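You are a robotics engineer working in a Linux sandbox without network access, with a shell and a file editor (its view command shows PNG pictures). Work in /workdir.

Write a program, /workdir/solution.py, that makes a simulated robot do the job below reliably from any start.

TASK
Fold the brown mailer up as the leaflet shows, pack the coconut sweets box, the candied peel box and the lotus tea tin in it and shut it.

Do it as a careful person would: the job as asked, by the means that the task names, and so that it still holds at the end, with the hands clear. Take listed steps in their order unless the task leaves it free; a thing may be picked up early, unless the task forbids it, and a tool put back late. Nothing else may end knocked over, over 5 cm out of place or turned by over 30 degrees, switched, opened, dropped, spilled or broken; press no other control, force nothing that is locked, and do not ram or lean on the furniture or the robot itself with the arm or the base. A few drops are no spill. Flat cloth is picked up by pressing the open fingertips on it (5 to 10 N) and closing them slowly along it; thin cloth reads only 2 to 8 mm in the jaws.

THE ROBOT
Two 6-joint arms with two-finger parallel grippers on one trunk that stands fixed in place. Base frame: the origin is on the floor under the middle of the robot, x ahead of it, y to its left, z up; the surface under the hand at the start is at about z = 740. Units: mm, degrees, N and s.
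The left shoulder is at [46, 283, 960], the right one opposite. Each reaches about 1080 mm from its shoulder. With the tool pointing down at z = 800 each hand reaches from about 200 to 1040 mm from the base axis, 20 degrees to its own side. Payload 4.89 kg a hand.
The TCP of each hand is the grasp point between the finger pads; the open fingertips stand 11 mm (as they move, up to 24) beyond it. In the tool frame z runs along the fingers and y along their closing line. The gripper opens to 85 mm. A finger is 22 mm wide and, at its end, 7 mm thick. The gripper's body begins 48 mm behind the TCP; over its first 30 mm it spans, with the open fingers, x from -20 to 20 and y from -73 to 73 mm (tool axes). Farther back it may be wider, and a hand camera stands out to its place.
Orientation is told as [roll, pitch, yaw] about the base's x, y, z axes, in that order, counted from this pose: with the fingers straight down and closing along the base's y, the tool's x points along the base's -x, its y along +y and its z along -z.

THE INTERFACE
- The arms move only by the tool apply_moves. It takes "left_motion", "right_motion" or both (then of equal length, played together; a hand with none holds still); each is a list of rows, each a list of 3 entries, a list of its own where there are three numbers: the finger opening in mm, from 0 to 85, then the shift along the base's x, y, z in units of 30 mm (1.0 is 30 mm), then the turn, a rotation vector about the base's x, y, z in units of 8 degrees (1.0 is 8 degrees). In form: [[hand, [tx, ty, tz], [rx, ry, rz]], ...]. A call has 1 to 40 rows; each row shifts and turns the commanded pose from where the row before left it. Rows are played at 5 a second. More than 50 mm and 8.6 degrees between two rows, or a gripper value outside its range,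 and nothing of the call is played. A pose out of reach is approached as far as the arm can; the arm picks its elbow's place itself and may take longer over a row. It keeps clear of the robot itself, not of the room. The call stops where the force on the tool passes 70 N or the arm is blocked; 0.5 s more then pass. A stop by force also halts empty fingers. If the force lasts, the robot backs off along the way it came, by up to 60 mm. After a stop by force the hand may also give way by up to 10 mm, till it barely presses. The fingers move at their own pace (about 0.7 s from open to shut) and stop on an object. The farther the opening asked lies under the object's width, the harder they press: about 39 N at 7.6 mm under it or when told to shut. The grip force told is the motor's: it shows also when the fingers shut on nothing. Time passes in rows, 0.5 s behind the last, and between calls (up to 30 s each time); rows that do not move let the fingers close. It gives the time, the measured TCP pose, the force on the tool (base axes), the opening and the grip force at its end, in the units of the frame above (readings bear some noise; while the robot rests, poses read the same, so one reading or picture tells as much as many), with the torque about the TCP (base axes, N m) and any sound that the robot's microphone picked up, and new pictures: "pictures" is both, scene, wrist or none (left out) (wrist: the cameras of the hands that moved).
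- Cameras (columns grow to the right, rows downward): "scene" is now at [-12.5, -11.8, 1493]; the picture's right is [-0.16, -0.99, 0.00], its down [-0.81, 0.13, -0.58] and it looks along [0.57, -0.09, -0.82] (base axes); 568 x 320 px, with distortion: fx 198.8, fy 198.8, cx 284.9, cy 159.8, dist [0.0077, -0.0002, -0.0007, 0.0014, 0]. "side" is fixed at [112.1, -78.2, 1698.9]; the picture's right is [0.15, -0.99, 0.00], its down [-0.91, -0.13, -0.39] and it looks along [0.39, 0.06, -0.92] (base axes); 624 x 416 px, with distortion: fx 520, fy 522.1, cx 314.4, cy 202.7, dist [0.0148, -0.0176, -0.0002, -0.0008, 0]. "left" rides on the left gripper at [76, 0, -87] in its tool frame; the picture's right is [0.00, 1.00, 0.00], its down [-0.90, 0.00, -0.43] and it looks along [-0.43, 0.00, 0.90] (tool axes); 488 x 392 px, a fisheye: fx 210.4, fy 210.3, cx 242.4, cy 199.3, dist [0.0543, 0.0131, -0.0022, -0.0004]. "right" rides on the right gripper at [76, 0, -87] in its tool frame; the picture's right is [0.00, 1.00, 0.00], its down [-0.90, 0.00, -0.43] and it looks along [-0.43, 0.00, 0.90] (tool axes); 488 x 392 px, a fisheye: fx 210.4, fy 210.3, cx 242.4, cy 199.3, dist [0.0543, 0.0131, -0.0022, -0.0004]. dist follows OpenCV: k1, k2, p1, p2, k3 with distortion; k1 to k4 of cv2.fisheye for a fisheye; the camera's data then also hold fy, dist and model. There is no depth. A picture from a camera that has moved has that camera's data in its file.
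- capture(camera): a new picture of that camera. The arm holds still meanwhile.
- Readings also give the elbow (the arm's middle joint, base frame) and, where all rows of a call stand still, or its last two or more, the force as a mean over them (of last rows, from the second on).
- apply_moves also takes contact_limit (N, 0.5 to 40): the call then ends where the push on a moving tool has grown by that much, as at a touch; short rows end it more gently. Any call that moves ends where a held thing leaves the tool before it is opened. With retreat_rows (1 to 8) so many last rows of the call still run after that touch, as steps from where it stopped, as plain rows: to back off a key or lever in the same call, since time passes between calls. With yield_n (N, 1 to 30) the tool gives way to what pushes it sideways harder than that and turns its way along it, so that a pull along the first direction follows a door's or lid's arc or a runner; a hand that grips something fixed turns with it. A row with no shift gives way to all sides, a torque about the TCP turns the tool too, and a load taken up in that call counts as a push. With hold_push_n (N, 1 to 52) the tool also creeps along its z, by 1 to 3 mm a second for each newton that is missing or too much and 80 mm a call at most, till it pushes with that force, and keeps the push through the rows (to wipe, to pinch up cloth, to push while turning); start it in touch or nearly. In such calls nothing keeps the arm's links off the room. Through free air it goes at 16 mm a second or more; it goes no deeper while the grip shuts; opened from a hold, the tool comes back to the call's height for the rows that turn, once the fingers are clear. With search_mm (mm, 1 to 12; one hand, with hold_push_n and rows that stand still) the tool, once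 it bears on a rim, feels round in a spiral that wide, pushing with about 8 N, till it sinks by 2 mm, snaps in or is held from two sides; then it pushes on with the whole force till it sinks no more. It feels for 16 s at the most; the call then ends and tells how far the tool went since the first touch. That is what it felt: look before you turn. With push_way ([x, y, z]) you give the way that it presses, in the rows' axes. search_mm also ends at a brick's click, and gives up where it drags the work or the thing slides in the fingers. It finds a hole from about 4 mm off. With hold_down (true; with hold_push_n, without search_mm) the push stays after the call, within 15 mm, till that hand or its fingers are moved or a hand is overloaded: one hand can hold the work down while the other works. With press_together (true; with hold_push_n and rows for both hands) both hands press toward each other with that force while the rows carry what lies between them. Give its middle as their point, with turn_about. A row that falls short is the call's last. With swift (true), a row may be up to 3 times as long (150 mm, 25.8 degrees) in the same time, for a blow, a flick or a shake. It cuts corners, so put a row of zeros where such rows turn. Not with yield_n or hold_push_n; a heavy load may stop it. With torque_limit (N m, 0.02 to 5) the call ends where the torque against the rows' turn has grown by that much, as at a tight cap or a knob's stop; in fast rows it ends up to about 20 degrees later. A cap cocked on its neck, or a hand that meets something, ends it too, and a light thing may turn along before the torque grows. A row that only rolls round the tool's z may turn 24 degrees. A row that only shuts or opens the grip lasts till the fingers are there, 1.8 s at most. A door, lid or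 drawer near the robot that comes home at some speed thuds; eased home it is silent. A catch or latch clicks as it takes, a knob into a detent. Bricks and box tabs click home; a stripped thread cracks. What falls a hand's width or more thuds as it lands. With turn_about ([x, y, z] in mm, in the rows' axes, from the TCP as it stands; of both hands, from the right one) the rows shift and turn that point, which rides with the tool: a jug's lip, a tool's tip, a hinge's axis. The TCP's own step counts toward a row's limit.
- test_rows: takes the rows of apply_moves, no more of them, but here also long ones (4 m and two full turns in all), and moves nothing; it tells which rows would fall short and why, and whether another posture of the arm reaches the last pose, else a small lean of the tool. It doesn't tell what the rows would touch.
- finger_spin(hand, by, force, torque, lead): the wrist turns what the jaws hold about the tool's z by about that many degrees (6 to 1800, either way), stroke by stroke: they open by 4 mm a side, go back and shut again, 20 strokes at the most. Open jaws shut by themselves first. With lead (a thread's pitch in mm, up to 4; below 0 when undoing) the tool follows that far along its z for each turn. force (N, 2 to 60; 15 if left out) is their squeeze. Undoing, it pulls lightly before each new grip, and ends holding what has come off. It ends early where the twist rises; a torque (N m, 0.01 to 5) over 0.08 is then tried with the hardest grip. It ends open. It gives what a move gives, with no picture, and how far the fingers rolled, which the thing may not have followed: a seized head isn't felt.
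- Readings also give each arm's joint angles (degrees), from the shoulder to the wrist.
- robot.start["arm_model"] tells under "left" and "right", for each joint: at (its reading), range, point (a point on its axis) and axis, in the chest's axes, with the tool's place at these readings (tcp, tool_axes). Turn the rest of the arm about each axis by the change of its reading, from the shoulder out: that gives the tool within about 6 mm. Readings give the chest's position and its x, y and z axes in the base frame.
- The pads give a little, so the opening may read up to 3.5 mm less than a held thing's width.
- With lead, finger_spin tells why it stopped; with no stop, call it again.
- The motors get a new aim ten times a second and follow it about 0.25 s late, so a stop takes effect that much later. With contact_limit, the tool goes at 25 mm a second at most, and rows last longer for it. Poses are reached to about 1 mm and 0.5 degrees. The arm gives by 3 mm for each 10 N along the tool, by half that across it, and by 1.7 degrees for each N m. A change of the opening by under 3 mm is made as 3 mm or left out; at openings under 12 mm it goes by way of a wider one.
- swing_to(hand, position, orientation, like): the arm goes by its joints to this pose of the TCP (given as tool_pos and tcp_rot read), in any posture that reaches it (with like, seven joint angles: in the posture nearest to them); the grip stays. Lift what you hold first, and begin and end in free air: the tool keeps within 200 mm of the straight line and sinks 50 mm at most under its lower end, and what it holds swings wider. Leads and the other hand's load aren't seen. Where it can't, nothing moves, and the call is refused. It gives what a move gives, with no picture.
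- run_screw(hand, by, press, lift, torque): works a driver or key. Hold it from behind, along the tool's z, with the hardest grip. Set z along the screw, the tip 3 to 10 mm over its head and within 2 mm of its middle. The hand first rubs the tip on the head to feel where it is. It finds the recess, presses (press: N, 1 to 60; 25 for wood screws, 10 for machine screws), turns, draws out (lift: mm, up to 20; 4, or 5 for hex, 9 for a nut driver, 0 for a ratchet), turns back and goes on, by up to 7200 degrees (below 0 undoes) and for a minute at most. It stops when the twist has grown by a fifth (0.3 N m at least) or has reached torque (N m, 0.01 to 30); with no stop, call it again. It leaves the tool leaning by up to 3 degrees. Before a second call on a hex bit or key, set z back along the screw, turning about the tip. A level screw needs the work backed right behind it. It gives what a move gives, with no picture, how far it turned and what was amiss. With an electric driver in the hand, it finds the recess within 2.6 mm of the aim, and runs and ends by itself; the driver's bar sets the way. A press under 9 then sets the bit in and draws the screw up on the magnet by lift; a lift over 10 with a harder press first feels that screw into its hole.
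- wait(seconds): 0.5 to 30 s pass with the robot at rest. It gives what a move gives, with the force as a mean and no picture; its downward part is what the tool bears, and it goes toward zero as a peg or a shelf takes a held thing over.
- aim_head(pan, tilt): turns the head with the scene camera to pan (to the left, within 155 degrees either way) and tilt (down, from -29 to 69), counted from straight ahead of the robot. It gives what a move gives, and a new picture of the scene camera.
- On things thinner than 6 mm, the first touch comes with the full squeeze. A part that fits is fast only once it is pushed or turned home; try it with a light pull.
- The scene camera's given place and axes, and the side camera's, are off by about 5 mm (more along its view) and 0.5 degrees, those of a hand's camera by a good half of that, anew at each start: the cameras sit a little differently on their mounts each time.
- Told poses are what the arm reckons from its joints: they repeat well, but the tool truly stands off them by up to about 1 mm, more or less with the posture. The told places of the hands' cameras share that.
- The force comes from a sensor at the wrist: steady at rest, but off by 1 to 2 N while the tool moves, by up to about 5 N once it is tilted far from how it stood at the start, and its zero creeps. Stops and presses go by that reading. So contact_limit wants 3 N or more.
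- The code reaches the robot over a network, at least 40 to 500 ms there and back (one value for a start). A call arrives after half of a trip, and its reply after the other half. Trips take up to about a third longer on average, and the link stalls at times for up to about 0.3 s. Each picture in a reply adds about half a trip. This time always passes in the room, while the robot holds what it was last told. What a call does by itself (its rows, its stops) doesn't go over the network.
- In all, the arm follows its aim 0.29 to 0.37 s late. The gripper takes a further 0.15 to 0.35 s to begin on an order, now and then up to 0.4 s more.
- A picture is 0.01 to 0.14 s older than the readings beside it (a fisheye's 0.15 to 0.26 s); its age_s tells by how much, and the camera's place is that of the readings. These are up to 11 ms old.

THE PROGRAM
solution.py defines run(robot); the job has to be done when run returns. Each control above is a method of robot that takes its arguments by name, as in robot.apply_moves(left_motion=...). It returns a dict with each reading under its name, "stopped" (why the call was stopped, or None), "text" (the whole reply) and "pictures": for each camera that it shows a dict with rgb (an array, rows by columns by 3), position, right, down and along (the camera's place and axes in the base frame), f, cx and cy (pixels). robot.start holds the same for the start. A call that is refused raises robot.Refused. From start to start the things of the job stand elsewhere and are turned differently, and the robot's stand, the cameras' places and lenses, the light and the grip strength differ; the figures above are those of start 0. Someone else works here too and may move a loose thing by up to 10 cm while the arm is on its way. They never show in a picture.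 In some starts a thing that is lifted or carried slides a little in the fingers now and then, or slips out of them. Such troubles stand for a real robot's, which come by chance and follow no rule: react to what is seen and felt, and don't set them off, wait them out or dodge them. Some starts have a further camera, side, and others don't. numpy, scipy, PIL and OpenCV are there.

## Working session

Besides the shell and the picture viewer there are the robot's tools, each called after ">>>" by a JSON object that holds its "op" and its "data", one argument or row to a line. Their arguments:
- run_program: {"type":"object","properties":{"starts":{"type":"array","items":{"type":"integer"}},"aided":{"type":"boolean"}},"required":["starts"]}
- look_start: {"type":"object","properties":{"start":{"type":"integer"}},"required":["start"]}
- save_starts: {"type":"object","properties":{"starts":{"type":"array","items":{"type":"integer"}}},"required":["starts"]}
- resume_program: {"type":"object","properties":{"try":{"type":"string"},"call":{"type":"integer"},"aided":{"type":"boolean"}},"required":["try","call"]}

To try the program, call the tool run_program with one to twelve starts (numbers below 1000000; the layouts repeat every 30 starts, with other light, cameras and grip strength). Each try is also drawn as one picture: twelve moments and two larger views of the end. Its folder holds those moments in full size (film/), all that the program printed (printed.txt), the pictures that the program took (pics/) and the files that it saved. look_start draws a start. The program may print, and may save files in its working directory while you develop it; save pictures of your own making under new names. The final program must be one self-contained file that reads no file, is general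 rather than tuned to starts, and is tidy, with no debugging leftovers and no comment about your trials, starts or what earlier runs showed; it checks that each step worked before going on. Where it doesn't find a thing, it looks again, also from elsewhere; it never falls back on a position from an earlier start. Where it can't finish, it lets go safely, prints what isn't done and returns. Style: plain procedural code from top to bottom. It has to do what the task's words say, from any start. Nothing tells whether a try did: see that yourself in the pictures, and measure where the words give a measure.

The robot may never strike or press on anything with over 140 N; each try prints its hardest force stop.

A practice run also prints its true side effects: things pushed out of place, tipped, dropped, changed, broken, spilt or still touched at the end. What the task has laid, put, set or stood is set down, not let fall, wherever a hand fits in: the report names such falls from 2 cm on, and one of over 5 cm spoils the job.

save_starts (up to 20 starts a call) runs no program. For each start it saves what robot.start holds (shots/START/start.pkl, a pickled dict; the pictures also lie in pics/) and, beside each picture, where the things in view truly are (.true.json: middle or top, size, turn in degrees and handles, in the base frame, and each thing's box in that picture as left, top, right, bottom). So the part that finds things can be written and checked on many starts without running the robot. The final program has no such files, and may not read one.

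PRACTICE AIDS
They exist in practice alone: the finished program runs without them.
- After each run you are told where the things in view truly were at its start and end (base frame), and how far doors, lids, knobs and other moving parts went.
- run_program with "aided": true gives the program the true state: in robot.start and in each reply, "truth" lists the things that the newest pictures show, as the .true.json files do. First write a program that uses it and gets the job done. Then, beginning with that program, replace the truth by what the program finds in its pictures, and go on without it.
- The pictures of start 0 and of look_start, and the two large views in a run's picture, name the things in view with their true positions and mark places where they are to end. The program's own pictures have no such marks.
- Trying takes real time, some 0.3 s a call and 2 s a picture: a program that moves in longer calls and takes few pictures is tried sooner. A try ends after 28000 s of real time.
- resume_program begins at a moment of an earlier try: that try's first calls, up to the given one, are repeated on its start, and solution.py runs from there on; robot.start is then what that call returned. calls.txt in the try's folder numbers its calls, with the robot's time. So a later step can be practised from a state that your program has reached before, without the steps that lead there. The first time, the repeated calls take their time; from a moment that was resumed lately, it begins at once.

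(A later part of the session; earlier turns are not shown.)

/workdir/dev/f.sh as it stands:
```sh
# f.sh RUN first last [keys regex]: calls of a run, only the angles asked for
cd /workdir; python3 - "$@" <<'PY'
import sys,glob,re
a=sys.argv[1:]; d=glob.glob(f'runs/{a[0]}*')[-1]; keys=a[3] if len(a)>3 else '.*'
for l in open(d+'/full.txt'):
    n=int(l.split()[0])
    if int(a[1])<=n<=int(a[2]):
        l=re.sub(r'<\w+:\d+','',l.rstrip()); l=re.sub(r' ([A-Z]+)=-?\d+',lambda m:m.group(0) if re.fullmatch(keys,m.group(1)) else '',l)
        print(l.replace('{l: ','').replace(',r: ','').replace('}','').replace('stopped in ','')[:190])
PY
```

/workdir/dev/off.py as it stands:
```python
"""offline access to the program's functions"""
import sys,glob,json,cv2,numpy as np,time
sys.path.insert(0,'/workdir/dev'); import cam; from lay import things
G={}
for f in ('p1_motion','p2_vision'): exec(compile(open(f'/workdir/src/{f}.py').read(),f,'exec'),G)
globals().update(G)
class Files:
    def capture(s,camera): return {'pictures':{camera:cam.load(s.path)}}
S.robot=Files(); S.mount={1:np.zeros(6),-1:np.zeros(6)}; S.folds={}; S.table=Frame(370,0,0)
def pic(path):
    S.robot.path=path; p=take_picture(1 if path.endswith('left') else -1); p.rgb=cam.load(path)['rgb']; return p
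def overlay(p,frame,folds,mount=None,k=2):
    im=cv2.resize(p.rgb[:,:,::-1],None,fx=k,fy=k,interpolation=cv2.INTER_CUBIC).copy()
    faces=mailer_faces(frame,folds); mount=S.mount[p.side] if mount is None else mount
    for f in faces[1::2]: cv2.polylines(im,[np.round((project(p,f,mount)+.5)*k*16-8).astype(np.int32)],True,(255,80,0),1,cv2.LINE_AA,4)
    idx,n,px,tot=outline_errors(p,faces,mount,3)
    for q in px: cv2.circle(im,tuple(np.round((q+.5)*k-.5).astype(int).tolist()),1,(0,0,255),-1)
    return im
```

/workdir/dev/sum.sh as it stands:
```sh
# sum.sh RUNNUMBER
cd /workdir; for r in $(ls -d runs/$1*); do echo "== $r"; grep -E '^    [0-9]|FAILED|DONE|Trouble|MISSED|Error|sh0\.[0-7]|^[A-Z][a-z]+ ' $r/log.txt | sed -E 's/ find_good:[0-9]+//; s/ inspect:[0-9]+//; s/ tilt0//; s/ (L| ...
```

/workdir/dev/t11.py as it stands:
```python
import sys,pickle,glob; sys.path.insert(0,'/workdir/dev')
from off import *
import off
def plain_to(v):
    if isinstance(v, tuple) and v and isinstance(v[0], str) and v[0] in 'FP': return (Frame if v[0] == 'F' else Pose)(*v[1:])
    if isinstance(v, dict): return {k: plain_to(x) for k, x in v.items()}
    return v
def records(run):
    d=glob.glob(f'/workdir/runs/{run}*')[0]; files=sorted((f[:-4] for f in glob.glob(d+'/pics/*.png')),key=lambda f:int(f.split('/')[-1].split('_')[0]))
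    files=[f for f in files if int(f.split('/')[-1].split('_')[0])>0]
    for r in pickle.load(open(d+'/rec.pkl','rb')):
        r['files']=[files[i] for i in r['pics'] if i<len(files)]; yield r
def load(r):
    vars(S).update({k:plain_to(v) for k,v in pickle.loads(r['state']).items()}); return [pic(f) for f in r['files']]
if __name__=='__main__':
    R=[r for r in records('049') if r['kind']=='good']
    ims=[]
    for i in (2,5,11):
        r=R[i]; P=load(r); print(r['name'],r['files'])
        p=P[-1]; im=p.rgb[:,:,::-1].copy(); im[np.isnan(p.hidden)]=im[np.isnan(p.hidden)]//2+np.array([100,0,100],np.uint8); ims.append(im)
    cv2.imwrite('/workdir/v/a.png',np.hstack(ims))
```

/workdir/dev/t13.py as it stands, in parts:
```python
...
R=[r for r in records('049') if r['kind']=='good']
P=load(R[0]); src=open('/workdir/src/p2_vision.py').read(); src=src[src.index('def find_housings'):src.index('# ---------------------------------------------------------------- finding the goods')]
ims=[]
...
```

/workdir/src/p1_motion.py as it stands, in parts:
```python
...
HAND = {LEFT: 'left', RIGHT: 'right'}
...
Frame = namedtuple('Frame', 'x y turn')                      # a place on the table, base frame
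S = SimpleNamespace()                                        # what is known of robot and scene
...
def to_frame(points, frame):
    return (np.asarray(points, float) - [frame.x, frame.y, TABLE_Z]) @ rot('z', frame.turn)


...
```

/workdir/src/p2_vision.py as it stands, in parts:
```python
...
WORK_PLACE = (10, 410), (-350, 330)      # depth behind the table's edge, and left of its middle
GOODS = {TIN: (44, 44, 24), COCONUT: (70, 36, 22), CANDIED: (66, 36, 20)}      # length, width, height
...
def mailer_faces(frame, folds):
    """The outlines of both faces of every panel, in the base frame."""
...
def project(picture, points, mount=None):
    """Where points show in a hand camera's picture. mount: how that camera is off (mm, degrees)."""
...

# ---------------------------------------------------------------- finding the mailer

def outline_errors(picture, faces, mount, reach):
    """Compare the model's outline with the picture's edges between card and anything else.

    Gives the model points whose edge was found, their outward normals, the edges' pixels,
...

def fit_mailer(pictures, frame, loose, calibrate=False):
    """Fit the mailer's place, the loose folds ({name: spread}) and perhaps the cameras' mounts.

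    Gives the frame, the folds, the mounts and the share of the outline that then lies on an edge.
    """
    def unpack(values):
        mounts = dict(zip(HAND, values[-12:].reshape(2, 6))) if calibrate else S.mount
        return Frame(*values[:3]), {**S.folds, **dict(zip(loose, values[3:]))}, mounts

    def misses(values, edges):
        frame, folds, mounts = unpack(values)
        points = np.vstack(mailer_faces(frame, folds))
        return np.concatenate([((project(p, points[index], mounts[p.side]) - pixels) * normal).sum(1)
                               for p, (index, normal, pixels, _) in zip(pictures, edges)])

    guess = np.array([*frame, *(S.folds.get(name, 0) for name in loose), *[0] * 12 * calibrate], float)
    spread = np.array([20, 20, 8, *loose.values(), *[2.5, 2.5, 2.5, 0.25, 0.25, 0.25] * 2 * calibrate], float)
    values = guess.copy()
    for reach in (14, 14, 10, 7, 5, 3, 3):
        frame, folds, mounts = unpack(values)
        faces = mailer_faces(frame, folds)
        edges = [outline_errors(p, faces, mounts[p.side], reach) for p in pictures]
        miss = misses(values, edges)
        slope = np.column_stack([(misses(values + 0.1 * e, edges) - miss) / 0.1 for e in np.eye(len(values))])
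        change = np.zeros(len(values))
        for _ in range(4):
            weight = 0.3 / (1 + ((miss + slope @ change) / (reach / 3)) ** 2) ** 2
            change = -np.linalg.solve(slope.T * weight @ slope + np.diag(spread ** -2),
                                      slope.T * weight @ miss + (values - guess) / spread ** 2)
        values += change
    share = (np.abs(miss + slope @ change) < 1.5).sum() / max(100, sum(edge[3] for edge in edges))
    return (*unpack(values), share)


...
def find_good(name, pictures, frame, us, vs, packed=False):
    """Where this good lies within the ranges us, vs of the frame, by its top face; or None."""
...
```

```bash
cd /workdir && for r in 029 030 031; do echo "== $r"; ls runs/${r}_*; cat runs/${r}_*/printed.txt | cut -c1-220 | tail -25; done
```

```text
== 029
calls.txt
film
film.png
log.txt
pics
printed.txt
solution.py
== 030
calls.txt
film
film.png
log.txt
pics
printed.txt
solution.py
== 031
calls.txt
film
film.png
log.txt
pics
printed.txt
solution.py
```

```bash
cd /workdir && grep -h "look" runs/05[34]*/log.txt | grep -E "LLW=9|LLW=8|RLW=8|RLW=9" | sed -E 's/.*err\([^)]*\)//' | head -60 | paste - - - - | cut -c1-220; grep -h -A2 "STAGE 2" runs/05[34]*/log.txt | grep look | sed -E 's/ inspect:[0-9]+//' | cut -c1-100
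```

```text
 LLW=96/94 L=-0/0 TF=1/0 RLW=-1/0	 LLW=95/94 RLW=97/95 L=-0/0 TF=2/0	 LLW=94/94 RLW=96/94 TF=55/56 L=-2/-4	 LLW=94/94 L=-0/0 TF=-0/0 RLW=-1/0
 LLW=93/94 RLW=97/96 L=-0/-0 TF=0/0	 LLW=92/94 RLW=95/96 TF=56/56 L=-3/-4	 LLW=96/93 L=0/0 TF=-0/0 RLW=-2/0	 LLW=95/93 RLW=98/94 L=-0/0 TF=1/0
 LLW=95/93 RLW=97/94 TF=55/56 L=-3/-4	 LLW=96/96 L=-0/0 TF=0/0 RLW=-1/0	 LLW=96/96 RLW=94/92 L=-0/0 TF=1/0	 LLW=95/96 RLW=94/92 TF=56/57 L=-3/-4
 LLW=94/93 L=0/0 TF=-1/0 RLW=-1/0	 LLW=94/93 RLW=98/96 L=0/0 TF=-0/0	 LLW=93/93 RLW=97/96 TF=55/56 L=-1/-2	 LLW=96/95 L=0/0 TF=-0/0 RLW=-1/0
 LLW=95/95 RLW=98/94 L=-0/-0 TF=0/0	 LLW=95/95 RLW=96/94 TF=56/57 L=-3/-4	 LLW=97/96 L=-0/0 TF=0/0 RLW=-1/0	 LLW=96/96 RLW=97/93 L=-1/-0 TF=1/0
 LLW=95/96 RLW=96/93 TF=56/57 L=-3/-4	 LLW=94/93 L=-0/0 TF=-0/0 RLW=-1/0	 LLW=94/93 RLW=97/94 L=-0/0 TF=1/0	 LLW=93/93 RLW=97/94 TF=56/57 L=-3/-4
 LLW=94/94 L=-0/0 TF=1/0 RLW=-1/0	 LLW=94/94 RLW=98/95 L=-0/-0 TF=1/0	 LLW=93/94 RLW=97/95 TF=56/56 L=-2/-3	 LLW=94/94 L=-0/0 TF=0/0 RLW=-1/0
 LLW=95/94 RLW=96/94 L=-0/0 TF=1/0	 LLW=93/94 RLW=95/94 TF=57/57 L=-4/-5	 LLW=95/95 L=-0/-0 TF=0/0 RLW=-1/0	 LLW=94/95 RLW=98/95 L=-1/-0 TF=1/0
 LLW=94/95 RLW=97/94 TF=56/57 L=-4/-4			
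  look 87 sh0.91 moved(-3.4,1.2,-0.2) err(-0.8,-0.1,0.2) BW=84 L=6/2 TF=-0/1 LLW=2/0 RLW=2/0
  look 72 sh0.93 moved(-2.6,0.9,-0.2) err(0.7,0.8,-0.2) BW=83 L=5/2 TF=-1/1 LLW=-0/-1 RLW=1/0
  look 100 sh0.88 moved(-2.8,1.0,-0.1) err(-1.3,0.5,-0.3) BW=83 L=6/2 TF=0/1 LLW=0/-1 RLW=2/0
  look 74 sh0.90 moved(-2.2,0.8,-0.2) err(0.5,-0.3,0.3) BW=84 L=5/2 TF=0/1 LLW=1/-1 RLW=2/0
  look 87 sh0.92 moved(1.0,0.2,-0.4) err(-0.5,-0.1,-0.0) BW=84 FW=84 L=6/1 TF=-0/1 LLW=1/-1 RLW=2/0
  look 111 sh0.92 moved(-2.1,0.8,-0.2) err(-0.2,-0.4,0.5) BW=83 L=6/2 TF=-0/1 LLW=2/0 RLW=2/0
  look 124 sh0.94 moved(4.4,1.5,-2.6) err(0.1,0.1,-0.2) BW=83 FW=81 L=5/1 TF=-1/1 LLW=2/0 RLW=1/0
  look 98 sh0.92 moved(-2.7,1.1,-0.2) err(-0.1,0.3,-0.1) BW=83 L=6/2 TF=0/1 LLW=1/-1 RLW=1/0
  look 111 sh0.95 moved(1.6,0.1,-0.7) err(0.5,0.4,0.3) BW=83 FW=83 L=6/1 TF=-1/1 LLW=1/-1 RLW=1/0
  look 94 sh0.89 moved(-2.9,1.2,-0.2) err(-0.2,-1.0,0.7) BW=83 L=6/1 TF=-1/1 LLW=0/-1 RLW=2/0
  look 107 sh0.95 moved(1.1,0.4,-0.7) err(-0.1,-0.5,-0.1) BW=82 FW=83 L=6/1 TF=-1/1 LLW=1/-1 RLW=1/0
  look 99 sh0.84 moved(-2.2,1.1,-0.1) err(0.9,0.6,0.5) BW=83 L=6/2 TF=-1/1 LLW=2/0 RLW=1/0
  look 112 sh0.94 moved(0.8,0.4,-0.6) err(0.7,1.0,-0.2) BW=83 FW=83 L=6/1 TF=-1/1 LLW=2/0 RLW=1/0
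  look 104 sh0.88 moved(-4.2,1.2,-0.8) err(-0.4,-0.2,-0.2) BW=82 L=5/1 TF=0/1 LLW=1/-1 RLW=2/0
  look 117 sh0.95 moved(1.6,0.5,-0.9) err(-0.8,-0.7,-0.0) BW=81 FW=83 L=6/1 TF=-0/1 LLW=1/-1 RLW=1/0
  look 88 sh0.91 moved(-2.6,1.1,-0.1) err(-0.9,-0.1,0.3) BW=84 L=5/2 TF=0/1 LLW=1/-1 RLW=2/0
  look 101 sh0.94 moved(4.0,1.6,-2.5) err(0.2,-0.4,-0.2) BW=84 FW=80 L=4/1 TF=-0/1 LLW=0/-1 RLW=1/0
  look 88 sh0.94 moved(-4.3,2.0,-0.4) err(0.3,0.1,-0.5) BW=83 L=5/2 TF=-0/1 LLW=1/-1 RLW=1/0
  look 101 sh0.95 moved(1.1,0.3,-0.4) err(0.4,0.5,0.1) BW=82 FW=83 L=6/1 TF=-0/1 LLW=2/-1 RLW=1/0
```

```bash
cd /workdir && for r in 029 030 031; do echo "== $r"; cat runs/${r}_*/log.txt | cut -c1-200 | tail -16; done
```

```text
== 029
[w90] t=374 lF[1,1,0] rF[-1,-1,0] BW=90 L=30 TF=1 M[123,83,2] a-59 tilt0
[w135] t=376 lF[1,0,0] rF[-1,-1,0] LLW=-8 BW=90 L=30 TF=1 M[123,83,2] a-59 tilt0
[w150] t=377 lF[1,0,0] rF[-1,-1,0] LLW=-8 BW=90 L=30 TF=1 M[123,83,2] a-59 tilt0
[w162] t=378 lF[1,0,0] rF[-1,-1,0] LLW=-8 BW=90 L=30 TF=1 M[123,83,2] a-59 tilt0
[held] t=385 lF[1,0,0] rF[-1,-1,1] LLW=-8 BW=90 L=30 TF=1 M[123,83,2] a-59 tilt0
[free] t=389 lF[1,0,0] rF[-1,-1,0] LLW=-8 BW=90 L=30 TF=1 M[123,83,2] a-59 tilt0
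[free] t=392 lF[0,0,0] rF[-1,-1,0] LLW=-8 BW=90 L=30 TF=1 M[123,83,2] a-59 tilt0
[top 0.0] t=400 lF[0,0,2] rF[-2,0,0] RLW=6 BW=90 L=33 TF=1 M[120,86,1] a-57 tilt0
[w45] t=402 lF[0,0,2] rF[-2,0,0] RLW=6 BW=90 L=34 TF=1 M[120,86,2] a-57 tilt0
[w90] t=404 lF[0,0,2] rF[-1,0,0] RLW=6 BW=90 L=34 TF=1 M[120,86,1] a-57 tilt0
[w135] t=406 lF[0,0,2] rF[0,0,1] RLW=6 BW=90 L=34 TF=1 M[120,86,2] a-57 tilt0
[w150] t=407 lF[0,0,2] rF[0,0,0] RLW=6 BW=90 L=34 TF=1 M[120,86,2] a-57 tilt0
[w162] t=408 lF[0,0,2] rF[0,0,0] RLW=6 BW=90 L=34 TF=1 M[120,86,2] a-57 tilt0
[held] t=415 lF[0,0,2] rF[0,0,0] RLW=6 BW=90 L=34 TF=1 M[120,86,2] a-57 tilt0
[free] t=419 lF[0,0,2] rF[-1,0,0] RLW=6 BW=90 L=34 TF=1 M[121,86,2] a-57 tilt0
[free] t=422 lF[0,-1,0] rF[0,-1,0] RLW=7 BW=90 L=30 TF=1 M[141,91,2] a-57 tilt0
== 030
candied peel box [  82. -347.   10.] 49.0 0
3 36.0 38.9 None [0.7, -0.1, -0.5]
coconut sweets box [  8. 131.  94.] -163.0 2
candied peel box [  82. -347.   10.] 49.0 0
4 36.0 38.9 None [1.0, 0.7, -0.5]
coconut sweets box [  6. 106.  94.] -167.0 2
candied peel box [  82. -347.   10.] 49.0 0
5 36.0 39.2 None [0.6, -0.2, -0.2]
coconut sweets box [ 5. 81. 94.] -171.0 2
candied peel box [  82. -347.   10.] 49.0 0
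6 36.0 39.0 None [0.6, 0.5, -0.5]
coconut sweets box [ 4. 56. 94.] -175.0 2
candied peel box [  82. -347.   10.] 49.0 0
7 36.0 38.7 None [1.0, 0.4, -0.7]
coconut sweets box [ 2. 31. 95.] -180.0 2
candied peel box [  82. -347.   10.] 49.0 0
== 031
    coco[13, 206, 11],-151,0 cand[82, -347, 10],49,0 lotu[123, -264, 12],27,0
[pick 36.0] t=330 lF[1,0,0] rF[0,0,0]  M[0,1,1] a0 tilt0
    coco[13, 206, 52],-151,0 cand[82, -347, 10],49,0 lotu[123, -264, 12],27,0
    coco[3, 30, 28],-180,0 cand[82, -347, 10],49,0 lotu[123, -264, 12],27,0
[down] t=338 lF[0,0,3] rF[-1,0,0] BW=89 L=-1 M[0,1,1] a0 tilt0
    coco[3, 30, 14],-180,0 cand[82, -347, 10],49,0 lotu[123, -264, 12],27,0
[placed] t=341 lF[1,0,0] rF[-1,0,0] BW=89 L=-1 M[0,1,1] a0 tilt0
    coco[4, 58, 14],173,0 cand[82, -347, 10],49,0 lotu[123, -264, 12],27,0
[pick 36.0] t=358 lF[0,0,0] rF[0,0,0]  M[0,1,1] a0 tilt0
    coco[4, 58, 14],173,0 cand[82, -346, 51],49,0 lotu[123, -264, 12],27,0
    coco[4, 58, 14],173,0 cand[0, -6, 24],-180,0 lotu[123, -264, 12],27,0
STOP stopped in row 4 (right hand): the force on the tool changed
[down] t=368 lF[0,0,0] rF[1,0,1] BW=89 L=-1 M[1,1,1] a0 tilt0
    coco[5, 58, 14],173,0 cand[0, -6, 13],-180,0 lotu[123, -264, 12],27,0
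[placed] t=372 lF[0,-1,0] rF[0,0,0] BW=89 L=-1 M[1,1,1] a0 tilt0
    coco[5, 58, 14],173,0 cand[0, -6, 13],-180,0 lotu[123, -264, 12],27,0
```

```bash
cd /workdir && grep -v "^\[w\|^\[free\|^\[held\|^\[top" runs/029_*/log.txt | cut -c1-200 | head -30; head -12 runs/030_*/log.txt | cut -c1-200; grep -n -B2 -A2 "STOP" runs/03[1-3]_*/log.txt | cut -c1-200 | head -40
```

```text
{'name': 'a', 'centre': [439, 266, 751]}
[pick 36.0] t=302 lF[1,0,1] rF[0,0,0]  M[0,0,1] a0 tilt0
STOP stopped in row 6 (left hand): the held thing left the tool; 
[down] t=309 lF[1,0,0] rF[-1,0,1] BW=89 L=-1 M[0,0,1] a0 tilt0
[placed] t=312 lF[0,0,0] rF[0,0,1] BW=89 L=-1 M[0,0,1] a0 tilt0
{'name': 'a', 'centre': [508, -287, 750]}
[pick 36.0] t=322 lF[0,-1,1] rF[0,0,1]  M[0,0,1] a0 tilt0
STOP stopped in row 16 (right hand): the held thing left the tool
STOP stopped in row 6 (right hand): the force on the tool passed 
[down] t=333 lF[0,-1,0] rF[-1,0,0] BW=90 L=23 M[93,134,2] a-55 tilt0
[placed] t=337 lF[0,0,0] rF[0,0,0] BW=90 L=23 M[93,134,2] a-55 tilt0
coconut sweets box [  7. 226.  11.] 179.0 0
candied peel box [ 16. -90.  10.] 165.0 0
lotus tea tin [ 232. -306.   12.] 50.0 0
{'name': 'a', 'centre': [658, -246, 752]}
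[pick 43.5] t=350 lF[0,-1,0] rF[-1,0,1]  M[95,145,2] a-61 tilt0
[down] t=358 lF[0,0,0] rF[0,0,0] BW=90 L=25 M[95,145,2] a-61 tilt0
[placed] t=361 lF[0,0,0] rF[-1,0,0] BW=90 L=25 M[95,145,2] a-61 tilt0
coconut sweets box [  7. 226.  11.] 179.0 0
candied peel box [ 16. -90.  10.] 165.0 0
lotus tea tin [ 4. -1. 12.] 28.0 0
coconut sweets box [ 13. 206.  94.] -151.0 1
candied peel box [  82. -347.   10.] 49.0 0
1 36.0 38.8 None [0.7, 0.1, -0.3]
coconut sweets box [ 11. 181.  93.] -155.0 1
candied peel box [  82. -347.   10.] 49.0 0
2 36.0 38.5 None [0.4, 0.1, -0.2]
coconut sweets box [ 10. 156.  93.] -159.0 1
candied peel box [  82. -347.   10.] 49.0 0
3 36.0 38.9 None [0.7, -0.1, -0.5]
coconut sweets box [  8. 131.  94.] -163.0 2
candied peel box [  82. -347.   10.] 49.0 0
4 36.0 38.9 None [1.0, 0.7, -0.5]
runs/031_start0/log.txt-1-[pick 43.5] t=300 lF[0,-1,0] rF[0,0,1]  M[0,0,1] a0 tilt0
runs/031_start0/log.txt-2-    coco[13, 206, 11],-151,0 cand[82, -347, 10],49,0
runs/031_start0/log.txt:3:STOP stopped in row 9 (right hand): the held thing left the tool;
runs/031_start0/log.txt-4-    coco[13, 206, 11],-151,0 cand[82, -347, 10],49,0
runs/031_start0/log.txt:5:STOP stopped in row 4 (right hand): the force on the tool changed
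runs/031_start0/log.txt-6-[down] t=311 lF[0,-1,0] rF[0,0,1] BW=89 L=-1 M[0,0,1] a0 tilt0
runs/031_start0/log.txt-7-    coco[13, 206, 11],-151,0 cand[82, -347, 10],49,0
--
runs/031_start0/log.txt-18-    coco[4, 58, 14],173,0 cand[82, -346, 51],49,0 lotu[123, -264, 12],27,0
runs/031_start0/log.txt-19-    coco[4, 58, 14],173,0 cand[0, -6, 24],-180,0 lotu[123, -264, 12],27,0
runs/031_start0/log.txt:20:STOP stopped in row 4 (right hand): the force on the tool changed
runs/031_start0/log.txt-21-[down] t=368 lF[0,0,0] rF[1,0,1] BW=89 L=-1 M[1,1,1] a0 tilt0
runs/031_start0/log.txt-22-    coco[5, 58, 14],173,0 cand[0, -6, 13],-180,0 lotu[123, -264, 12],27,0
```

```bash
cd /workdir && cp -r src dev/src_054 && python3 - <<'E'
import re
p='/workdir/src/p2_vision.py'; s=open(p).read()
s=s.replace('''def fit_mailer(pictures, frame, loose, calibrate=False):
    """Fit the mailer's place, the loose folds ({name: spread}) and perhaps the cameras' mounts.

    Gives the frame, the folds, the mounts and the share of the outline that then lies on an edge.
    """
    def unpack(values):
        mounts = dict(zip(HAND, values[-12:].reshape(2, 6))) if calibrate else S.mount
        return Frame(*values[:3]), {**S.folds, **dict(zip(loose, values[3:]))}, mounts
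''','''def outline_share(pictures, frame, folds, mounts):
    """The share of the model's visible outline that lies on an edge in the pictures."""
    faces, on_edge, visible = mailer_faces(frame, folds), 0, 0
    for picture in pictures:
        index, _, pixels, count = outline_errors(picture, faces, mounts[picture.side], 3)
        miss = np.linalg.norm(project(picture, np.vstack(faces)[index], mounts[picture.side]) - pixels, axis=1)
        on_edge, visible = on_edge + np.clip(2 - miss, 0, 1).sum(), visible + count
    return on_edge / max(100, visible)


def fit_mailer(pictures, frame, start, loose, calibrate=False):
    """Fit the mailer's place, the loose folds ({name: spread}) and perhaps the cameras' mounts."""
    def unpack(values):
        mounts = dict(zip(HAND, values[-12:].reshape(2, 6))) if calibrate else S.mount
        return Frame(*values[:3]), {**start, **dict(zip(loose, values[3:]))}, mounts
''')
s=s.replace("*(S.folds.get(name, 0) for name in loose)","*(start.get(name, 0) for name in loose)")
s=s.replace('''    share = (np.abs(miss + slope @ change) < 1.5).sum() / max(100, sum(edge[3] for edge in edges))
    return (*unpack(values), share)
''','''    return Fit(*unpack(values), outline_share(pictures, *unpack(values)))
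''')
s=s.replace('''# ---------------------------------------------------------------- finding the mailer
''','''# ---------------------------------------------------------------- finding the mailer

Fit = namedtuple('Fit', 'frame folds mounts share')

''')
open(p,'w').write(s)
E
cat > dev/t12.py <<'E'
import sys,time; sys.path.insert(0,'/workdir/dev')
from t11 import *
def ang(T): return {''.join(w[0] for w in n.split()[2:]).upper(): t['now'] for n, t in T.items() if 'now' in t and 'mailer' in n}
def loose():
    l = {name: 6 for name in ('back', 'front') if 0 < S.folds.get(name, 0) != 90}
    if S.folds.get('back'): l.update({'lid': 6, 'tuck': 10, ('wing', 1): 12, ('wing', -1): 12})
    return l
def scan(P,name,angles):
    f=fit_mailer(P,S.frame,S.folds,loose())
    sh=np.array([outline_share(P,f.frame,{**f.folds,name:a},S.mount) for a in angles])
    return f,sh
if __name__=='__main__':
  for run in sys.argv[1:]:
    R=[r for r in records(run) if r['kind']=='mailer']
    st=[pickle.loads(r['state'])['folds'] for r in R]
    for name in ['back','front',('back ear',-1),('front ear',-1),('back ear',1),('front ear',1),('wing',1),('wing',-1),'tuck','lid']:
        i=[k for k,s in enumerate(st) if s.get(name)][0]
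        for k in (i-1,i):
            P=load(R[k]); t=time.time(); A=np.arange(0,121,10); f,sh=scan(P,name,A)
            print(run,name,'after ' if k==i else 'before',f'{f.share:.2f}',A[sh.argmax()],np.round((sh-sh.max())*100).astype(int).tolist(),f'{time.time()-t:.1f}s')
E
python3 dev/t12.py 054_start7 | sed 's/, /,/g'
```

```text
054_start7 back before 0.91 0 [0,-26,-31,-32,-31,-31,-29,-32,-30,-32,-29,-27,-28] 0.1s
054_start7 back after  0.88 80 [-13,-14,-16,-16,-14,-10,-10,-8,0,-10,-6,-20,-12] 0.2s
054_start7 front before 0.88 0 [0,-2,-7,-13,-13,-13,-12,-13,-14,-18,-16,-15,-17] 0.2s
054_start7 front after  0.95 90 [-31,-28,-23,-22,-21,-18,-19,-20,-10,0,-1,-1,-2] 0.2s
054_start7 ('back ear',-1) before 0.85 0 [0,-2,-4,-4,-4,-5,-6,-7,-6,-6,-7,-7,-8] 0.1s
054_start7 ('back ear',-1) after  0.85 120 [-7,-6,-5,-4,-4,-3,-2,0,0,0,0,0,0] 0.1s
054_start7 ('front ear',-1) before 0.85 0 [0,-1,-1,-1,-1,-1,-2,-2,-2,-2,-2,-2,-2] 0.1s
054_start7 ('front ear',-1) after  0.85 0 [0,-1,-1,-1,-2,-2,-2,-2,-2,-2,-2,-2,-2] 0.1s
054_start7 ('back ear',1) before 0.89 0 [0,-1,-3,-3,-3,-3,-3,-6,-6,-6,-6,-6,-5] 0.1s
054_start7 ('back ear',1) after  0.91 120 [-7,-5,-5,-3,-3,-2,-1,0,0,0,0,0,0] 0.1s
054_start7 ('front ear',1) before 0.89 0 [0,-1,-1,-1,-1,-1,-1,-1,-1,-1,-1,-1,-1] 0.1s
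054_start7 ('front ear',1) after  0.91 0 [0,-1,-1,-1,-1,-1,-1,-1,-1,-1,-1,-1,-1] 0.1s
054_start7 ('wing',1) before 0.92 0 [0,-9,-11,-11,-10,-9,-10,-12,-12,-11,-12,-11,-12] 0.1s
054_start7 ('wing',1) after  0.91 90 [-12,-10,-11,-11,-8,-8,-5,-5,-4,0,-1,-3,-3] 0.1s
054_start7 ('wing',-1) before 0.91 0 [0,-10,-12,-12,-13,-11,-13,-13,-12,-11,-12,-13,-13] 0.1s
054_start7 ('wing',-1) after  0.92 100 [-12,-12,-13,-12,-10,-8,-7,-6,-5,-2,0,-3,-3] 0.1s
054_start7 tuck before 0.92 0 [0,-10,-11,-11,-14,-20,-22,-22,-22,-21,-17,-12,-8] 0.1s
054_start7 tuck after  0.99 120 [-17,-18,-18,-17,-15,-4,-2,-4,-4,-3,-2,0,0] 0.1s
054_start7 lid before 0.99 120 [-2,-24,-22,-26,-25,-48,-49,-46,-32,-29,-24,-19,0] 0.1s
054_start7 lid after  0.99 90 [-48,-44,-40,-21,-16,-24,-32,-30,-18,0,0,-1,0] 0.1s
```

```bash
cd /workdir && for r in runs/053* runs/054*; do echo $r; grep -E "press.*lock_side" $r/full.txt | sed -E 's/<\w+:[0-9]+//; s/ (BW|FW|L|TF|[LR](BE|FE|OW|LW|IW))=-?[0-9]+//g; s/\{l: //; s/,r: //; s/ box.*,-?[0-9]+ / /; s/ g[0-9.,]+//; s/ t[0-9]+ press:[0-9]+//; s/heard: //' | tr '\n' '|' | cut -c1-330; echo; done
```

```text
runs/053_start3
165 [1,0,0][-1,1,-1]} LWT=81 |166 [-2,0,14][0,2,-2]} LWT=88 |204 [1,0,0][-1,0,0]} LWT=88 RWT=78 |205 [1,-1,0][-2,0,11]} LWT=88 RWT=86 click|206 [1,-1,0][-2,0,14]} LWT=88 RWT=88 |

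runs/053_start4
151 [0,0,-1][1,1,-1]} LWT=79 |152 [-3,0,15][2,1,-2]} LWT=90 click|153 [-2,0,13][1,1,-2]} LWT=90 |191 [-2,0,-1][0,0,0]} LWT=90 RWT=78 |192 [-1,0,-2][-1,0,11]} LWT=90 RWT=86 click|193 [-1,0,-1][-3,0,13]} LWT=90 RWT=88 |

runs/053_start5
179 [0,0,0][0,0,-1]} LWT=82 |180 [-3,0,13][1,0,-2]} LWT=90 |219 [2,-1,-4][0,0,1]} LWT=90 RWT=78 |220 [3,-1,-3][-2,0,15]} LWT=90 RWT=91 click|221 [3,-1,-3][-2,0,14]} LWT=90 RWT=92 |

runs/054_start0
153 [1,0,0][-1,0,0]} LWT=78 |154 [-2,0,15][0,1,-1]} LWT=90 click|155 [-2,0,13][0,1,-1]} LWT=90 |195 [0,0,1][0,-1,0]} LWT=90 RWT=80 |196 [1,-1,0][1,1,16]} LWT=90 RWT=94 |197 [1,-1,0][-1,1,15]} LWT=90 RWT=94 |

runs/054_start1
190 [0,0,0][-1,0,-1]} LWT=76 |191 [-5,1,16][1,0,-2]} LWT=90 click|192 [-2,-1,13][0,0,-1]} LWT=90 |232 [1,0,-1][0,0,0]} LWT=90 RWT=81 |233 [1,0,-1][-2,0,13]} LWT=90 RWT=90 |

runs/054_start10
177 [-1,0,-1][0,-1,-1]} LWT=78 |178 [-3,0,14][0,0,-1]} LWT=90 click|179 [-3,0,14][0,0,-2]} LWT=90 |180 [-2,0,12][0,0,-2]} LWT=90 |221 [-1,0,-1][0,-1,0]} LWT=90 RWT=80 |222 [0,0,-1][-3,0,15]} LWT=90 RWT=91 click|223 [0,0,-1][-3,0,13]} LWT=90 RWT=91 |

runs/054_start2
173 [0,0,1][0,0,0]} LWT=78 |174 [-2,0,15][1,0,-1]} LWT=90 click|212 [-1,0,0][0,1,1]} LWT=90 RWT=78 |213 [-1,-1,0][-3,2,13]} LWT=90 RWT=88 click|

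runs/054_start6
178 [0,1,1][2,0,0]} LWT=81 |179 [-3,1,15][2,0,0]} LWT=90 |180 [-3,1,15][3,0,0]} LWT=90 |219 [0,1,-1][-1,0,1]} LWT=90 RWT=81 |220 [1,0,-1][-3,0,14]} LWT=90 RWT=92 |

runs/054_start7
182 [0,-1,0][-1,1,0]} LWT=74 |183 [0,-2,13][-1,1,0]} LWT=82 click|222 [1,0,-1][0,0,0]} LWT=82 RWT=78 |223 [1,0,-1][-3,-1,16]} LWT=82 RWT=90 click|224 [1,0,-1][-2,0,13]} LWT=82 RWT=90 |

runs/054_start8
166 [0,1,-1][0,-1,-2]} LWT=81 |167 [-2,1,10][1,-2,-2]} LWT=88 |168 [-2,1,12][1,-1,-2]} LWT=90 |207 [-1,1,-1][1,0,0]} LWT=90 RWT=80 |208 [-1,1,0][-2,0,14]} LWT=90 RWT=90 |

runs/054_start9
167 [0,0,0][-1,0,1]} LWT=79 |168 [-2,0,16][0,0,0]} LWT=90 click|169 [-1,0,14][0,0,0]} LWT=90 |208 [2,0,-1][0,0,0]} LWT=90 RWT=79 |209 [2,-1,-1][-2,1,15]} LWT=90 RWT=89 click|210 [2,0,0][-1,0,13]} LWT=90 RWT=89 |
```

```bash
cd /workdir && sh dev/f.sh 054_start7 156 186 'BW|FW|L(OW|WT|IW)' | cut -c1-130; sh dev/f.sh 054_start7 200 226 'BW|FW|R(OW|WT|IW)' | cut -c1-130
```

```text
156 t291 raise_side_wall:691 [0,-1,-1][-2,2,0] g29.5,2.8 BW=79 FW=90 box[1,-1],1
157 t293 raise_side_wall:692 [0,-1,-1][-2,2,-1] g29.5,2.8 BW=79 FW=90 box[1,-1],1
158 t294 raise_side_wall:693 [0,1,-1][-1,-1,0] g30.0,3.2 FW=90 LIW=10 LOW=18 LWT=11 box[0,0],1
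159 t298 raise_side_wall:695 [0,0,-1][-1,0,-1] g30.0,2.8 FW=89 LIW=6 LOW=86 LWT=7 box[1,0],1
160 t301 raise_side_wall:696 [0,0,2][-1,1,-2] g30.0,2.8 BW=78 FW=90 LIW=29 LOW=90 LWT=62 box[0,0],1
161 t304 raise_side_wall:697 [1,0,2][-1,0,-2] g30.0,2.8 BW=79 FW=90 LIW=29 LOW=90 LWT=63 box[0,0],1
162 t307 raise_side_wall:698 [0,-1,-1][-1,1,-1] g29.5,2.8 BW=79 FW=90 LIW=13 LOW=50 LWT=34 box[0,0],1
163 t311 square_back_wall:655 [0,1,0][0,1,-1] g0.0,2.8 BW=79 FW=90 box[0,0],1
164 t313 square_back_wall:656 [1,2,0][-1,2,-1] g0.0,2.8 BW=92 FW=90 box[0,0],1
165 t319 square_back_wall:657 [0,2,0][-1,1,-1] g0.0,2.8 BW=92 FW=90 box[0,0],1
166 t320 square_back_wall:658 [0,1,0][0,1,-1] g0.0,2.8 BW=85 FW=90 box[0,0],1
167 t323 square_back_wall:659 [0,0,0][0,1,-1] g0.0,2.8 BW=84 FW=90 box[0,0],1
168 t326 lock_side_wall:704 [1,-1,-2][-1,1,-1] g58.0,2.8 FW=89 LIW=13 LOW=47 LWT=34 box[0,0],1
169 t329 lock_side_wall:705 [1,-1,-1][-1,1,-1] g58.0,2.8 FW=90 LIW=15 LOW=84 LWT=41 box[0,0],1
170 t330 lock_side_wall:710 [1,-1,0][-1,1,-2] g58.0,2.8 FW=90 LIW=20 LOW=85 LWT=53 box[0,0],1
171 t331 lock_side_wall:710 [0,0,0][-1,1,-1] g58.5,2.8 BW=81 FW=90 LIW=25 LOW=85 LWT=65 box[0,0],1
172 t333 lock_side_wall:710 [0,-1,0][-1,2,-2] g52.5,2.8 BW=81 FW=90 LIW=25 LOW=86 LWT=78 box[0,0],1
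173 t334 lock_side_wall:710 [0,-2,2][0,2,-1] g46.8,2.8 BW=82 FW=90 LIW=35 LOW=86 LWT=83 box[0,0],1
174 t335 lock_side_wall:710 [0,-1,1][-1,2,-1] g40.0,2.8 BW=82 FW=90 LIW=46 LOW=88 LWT=87 box[0,1],1
175 t337 lock_side_wall:710 [1,-1,2][-1,1,-1] g33.2,2.8 BW=82 FW=90 LIW=62 LOW=88 LWT=87 box[0,1],1
176 t338 lock_side_wall:712 [0,-2,1][-1,2,-1] g22.8,2.8 BW=82 FW=90 LIW=75 LOW=89 LWT=87 box[0,1],1
177 t340 lock_side_wall:712 [0,-4,0][0,4,-1] g18.8,2.8 BW=82 FW=90 LIW=87 LOW=89 LWT=81 box[0,2],1
178 t342 lock_side_wall:712 [0,-2,0][0,2,-1] g9.5,2.8 BW=82 FW=90 LIW=106 LOW=90 LWT=74 box[0,1],1
179 t344 lock_side_wall:712 [0,-3,-1][0,3,-1] g9.5,2.8 BW=82 FW=90 LIW=106 LOW=90 LWT=74 box[0,1],1
180 t347 lock_side_wall:713 [0,-1,-1][-1,1,-1] g30.5,2.8 FW=90 LIW=105 LOW=90 LWT=74 box[0,0],1
181 t348 lock_side_wall:715 [0,-1,-1][-1,2,-1] g0.0,2.8 FW=90 LIW=105 LOW=90 LWT=74 box[0,0],1
182 t349 press:154 [0,-1,0][-1,1,0] g0.0,2.8 FW=90 LIW=105 LOW=90 LWT=74 box[0,0],1
183 t351 press:156 [0,-2,13][-1,1,0] g0.0,2.8 FW=90 LIW=97 LOW=90 LWT=82 box[0,0],1 heard: click
184 t352 lock_side_wall:717 [0,0,-1][-1,1,-1] g0.0,2.8 FW=90 LIW=97 LOW=90 LWT=82 box[0,0],1
185 t354 inspect:508 [0,0,0][-1,1,-1] g60.0,2.8 BW=88 FW=90 LIW=97 box[0,0],1
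186 t355 find_mailer:482 [0,-1,0][-1,1,-1] g60.0,2.8 BW=88 FW=90 LIW=97 box[0,0],1
200 t374 raise_side_wall:691 [0,-1,-2][-1,1,-2] g2.8,30.0 BW=88 FW=90 box[0,2],-0
201 t376 raise_side_wall:692 [0,-1,-2][-1,2,-1] g2.8,30.0 BW=88 FW=90 box[0,2],-0
202 t377 raise_side_wall:693 [0,1,0][-1,-1,-1] g2.8,30.5 FW=90 RIW=9 ROW=19 RWT=10 box[0,2],1
203 t380 raise_side_wall:695 [-1,1,0][0,0,-1] g2.8,30.0 FW=90 RIW=6 ROW=86 RWT=7 box[0,1],1
204 t384 raise_side_wall:696 [0,-1,-1][-1,0,2] g2.8,30.0 FW=90 RIW=11 ROW=90 RWT=78 box[0,1],1
205 t387 raise_side_wall:697 [-1,1,1][0,0,1] g2.8,30.0 FW=90 RIW=9 ROW=90 RWT=80 box[0,1],1
206 t390 raise_side_wall:698 [0,0,0][-1,1,-2] g2.8,30.0 BW=88 FW=90 RWT=43 box[0,1],1
207 t391 lock_side_wall:704 [0,-1,0][-2,2,-2] g2.8,58.0 FW=90 ROW=50 RWT=43 box[0,1],-0
208 t394 lock_side_wall:705 [0,0,-1][-2,1,-2] g2.8,58.0 FW=90 RIW=3 ROW=84 RWT=54 box[0,1],1
209 t396 lock_side_wall:710 [0,0,-1][-1,0,-1] g2.8,58.0 FW=90 RIW=5 ROW=84 RWT=68 box[0,1],-0
210 t397 lock_side_wall:710 [0,-1,0][-1,1,0] g2.8,58.0 FW=90 RIW=8 ROW=84 RWT=82 box[0,1],-0
211 t398 lock_side_wall:710 [-1,0,-1][-1,1,0] g2.8,52.5 FW=90 RIW=9 ROW=85 RWT=93 box[0,1],-0
212 t400 lock_side_wall:710 [-1,1,0][-1,0,2] g2.8,44.5 FW=90 RIW=27 ROW=86 RWT=92 box[0,1],1
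213 t401 lock_side_wall:710 [0,-1,0][-1,0,2] g2.8,39.5 FW=90 RIW=33 ROW=88 RWT=98 box[0,1],-0
214 t402 lock_side_wall:710 [-1,-1,0][0,1,2] g2.8,32.8 FW=90 RIW=49 ROW=88 RWT=98 box[0,1],-0
215 t404 lock_side_wall:712 [1,-2,-1][-1,2,1] g2.8,24.5 FW=90 RIW=60 ROW=89 RWT=99 box[0,1],-0 STOP row 4 (right hand): the held t
216 t404 lock_side_wall:712 [1,-2,0][-2,2,2] g2.8,24.8 FW=90 RIW=60 ROW=89 RWT=98 box[1,0],1
217 t407 lock_side_wall:712 [0,-3,0][-1,3,1] g2.8,20.0 FW=90 RIW=81 ROW=89 RWT=84 box[0,0],1
218 t409 lock_side_wall:712 [0,-2,-1][-1,2,0] g2.8,11.2 FW=90 RIW=107 ROW=90 RWT=71 box[0,0],1
219 t411 lock_side_wall:712 [1,-1,-1][-2,0,0] g2.8,9.5 FW=90 RIW=109 ROW=90 RWT=71 box[1,1],1
220 t414 lock_side_wall:713 [0,0,-1][-1,0,0] g2.8,30.5 FW=90 RIW=102 ROW=90 RWT=77 box[0,1],1
221 t416 lock_side_wall:715 [1,0,-1][-1,0,0] g2.8,0.0 FW=90 RIW=101 ROW=90 RWT=78 box[0,1],1
222 t416 press:154 [1,0,-1][0,0,0] g2.8,0.0 FW=90 RIW=101 ROW=90 RWT=78 box[0,1],-0
223 t418 press:156 [1,0,-1][-3,-1,16] g2.8,0.0 FW=90 RIW=89 ROW=90 RWT=90 box[0,1],1 heard: click
224 t419 press:161 [1,0,-1][-2,0,13] g2.8,0.0 FW=90 RIW=89 ROW=90 RWT=90 box[0,1],1
225 t420 lock_side_wall:717 [0,0,-1][-1,0,-1] g2.8,0.0 FW=90 RIW=89 ROW=90 RWT=90 box[0,1],-0
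226 t422 inspect:508 [0,0,-1][-1,1,0] g2.8,60.0 BW=89 FW=90 box[0,1],-0
```

```bash
cd /workdir && for r in runs/053* runs/054*; do echo -n "$r: "; grep -E "click" $r/full.txt | sed -E 's/ t[0-9]+ / /; s/<\w+:[0-9]+//; s/ \{.*\} g[0-9.,]+//; s/ (BW|FW|L|TF|[LR](BE|FE|OW|LW))=-?[0-9]+//g; s/ box.*//; s/lock_side_wall/lock/' | tr '\n' '|'; echo; done; grep -h "lock_side_wall:71[0-9]\|lock_side" runs/054*/full.txt | grep -oE ' g[0-9.]+,[0-9.]+' | grep -E 'g(9|10|8)\.|,(9|10|8)\.' | sort | uniq -c
```

```text
runs/053_start3: 161 lock:712 LIW=99 LWT=81|205 press:156 LIW=91 LWT=88 RIW=93 RWT=86|
runs/053_start4: 152 press:156 LIW=89 LWT=90|192 press:156 LIW=89 LWT=90 RIW=93 RWT=86|
runs/053_start5: 174 lock:712 LIW=99 LWT=80|220 press:156 LIW=90 LWT=90 RIW=88 RWT=91|
runs/054_start0: 154 press:156 LIW=89 LWT=90|193 lock:713 LIW=89 LWT=90 RIW=99 RWT=80|
runs/054_start1: 191 press:156 LIW=89 LWT=90|229 lock:712 LIW=89 LWT=90 RIW=99 RWT=81|
runs/054_start10: 178 press:156 LIW=89 LWT=90|222 press:156 LIW=89 LWT=90 RIW=88 RWT=91|
runs/054_start2: 174 press:156 LIW=89 LWT=90|213 press:156 LIW=89 LWT=90 RIW=91 RWT=88|
runs/054_start6: 174 lock:712 LIW=99 LWT=80|214 lock:712 LIW=90 LWT=90 RIW=99 RWT=80|
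runs/054_start7: 183 press:156 LIW=97 LWT=82|223 press:156 LIW=97 LWT=82 RIW=89 RWT=90|
runs/054_start8: 162 lock:712 LIW=100 LWT=80|205 lock:713 LIW=90 LWT=90 RIW=99 RWT=80|
runs/054_start9: 168 press:156 LIW=90 LWT=90|209 press:156 LIW=89 LWT=90 RIW=90 RWT=89|
      1  g10.0,2.7
      1  g10.4,3.1
      1  g10.5,2.8
      1  g10.8,2.8
      1  g2.7,10.9
      1  g2.7,9.2
      1  g2.8,10.9
      2  g2.8,9.1
      2  g2.8,9.5
      1  g2.9,9.1
      1  g2.9,9.3
      1  g2.9,9.6
      1  g3.2,9.2
      1  g3.2,9.7
      1  g9.1,2.8
      1  g9.2,2.8
      1  g9.4,2.8
      1  g9.5,2.7
      2  g9.5,2.8
      1  g9.5,3.1
      2  g9.6,2.9
      1  g9.9,2.9
```

```bash
cd /workdir && cat > dev/t13.py <<'E'
import sys,time; sys.path.insert(0,'/workdir/dev')
from t11 import *
import os
from multiprocessing import Pool
def one(run):
    out=[]
    for r in records(run):
        if r['kind']=='good' and r['args'][3]:
            P=load(r); f=Frame(*r['args'][0]); res=find_good(r['name'],P,f,r['args'][1],r['args'][2],True); t=r['truth'].get(r['name'])
            inside=bool(t) and np.abs(to_frame(t['centre'],f)[:2]).max()<90
            out.append(('box',r['name'][:4],inside,round(float(S.score),2)))
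        if r['kind']=='mailer' and len(r['files'])==2 and pickle.loads(r['state'])['folds'].get('lid',0)<50:
            P=load(r)
            for n in GOODS:
                res=find_good(n,P,S.table,*WORK_PLACE); t=r['truth'].get(n)
                if n in S.packed: continue
                ok=bool(res) and np.hypot(res.x-S.goods[n].x,res.y-S.goods[n].y)<10
                out.append(('table',n[:4],bool(ok),round(float(S.score),2)))
    return out
runs=[os.path.basename(d) for d in glob.glob('/workdir/runs/05[34]*')]
runs=[r+'/../'+r if False else r for r in runs if r!='054_start1']
import collections; D=collections.defaultdict(list)
for o in Pool(4).map(one,runs):
    for a,b,c,d in o: D[a,b,c].append(d)
for k in sorted(D): v=sorted(D[k]); print(k,len(v),v[:6],v[-6:])
E
nproc; time python3 dev/t13.py
```

```text
2
('box', 'cand', np.False_) 20 [0.0, 0.0, 0.0, 0.0, 0.0, 0.0] [0.0, 0.01, 0.01, 0.01, 0.01, 0.02]
('box', 'cand', np.True_) 10 [0.83, 0.84, 0.86, 0.86, 0.87, 0.89] [0.87, 0.89, 0.9, 0.9, 0.9, 0.91]
('box', 'coco', np.False_) 10 [0.41, 0.43, 0.46, 0.47, 0.47, 0.47] [0.47, 0.47, 0.48, 0.48, 0.5, 0.5]
('box', 'coco', np.True_) 20 [0.9, 0.9, 0.91, 0.92, 0.92, 0.94] [0.97, 0.97, 0.97, 0.97, 0.98, 0.98]
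('box', 'lotu', np.True_) 30 [0.75, 0.77, 0.78, 0.78, 0.8, 0.81] [0.93, 0.94, 0.94, 0.95, 0.95, 0.96]
('table', 'cand', False) 27 [0.26, 0.27, 0.37, 0.39, 0.47, 0.47] [0.58, 0.58, 0.58, 0.59, 0.59, 0.6]
('table', 'cand', True) 67 [0.75, 0.77, 0.78, 0.78, 0.78, 0.78] [0.89, 0.9, 0.9, 0.91, 0.91, 0.92]
('table', 'coco', False) 36 [0.52, 0.55, 0.56, 0.56, 0.56, 0.57] [0.66, 0.66, 0.68, 0.71, 0.74, 0.75]
('table', 'coco', True) 48 [0.69, 0.85, 0.85, 0.86, 0.86, 0.86] [0.94, 0.94, 0.94, 0.95, 0.95, 0.95]
('table', 'lotu', False) 31 [0.54, 0.55, 0.56, 0.56, 0.57, 0.58] [0.73, 0.73, 0.75, 0.76, 0.78, 0.8]
('table', 'lotu', True) 43 [0.67, 0.74, 0.74, 0.82, 0.83, 0.88] [0.95, 0.95, 0.95, 0.96, 0.96, 0.96]
real	0m25.813s
user	0m49.019s
sys	0m1.012s
```

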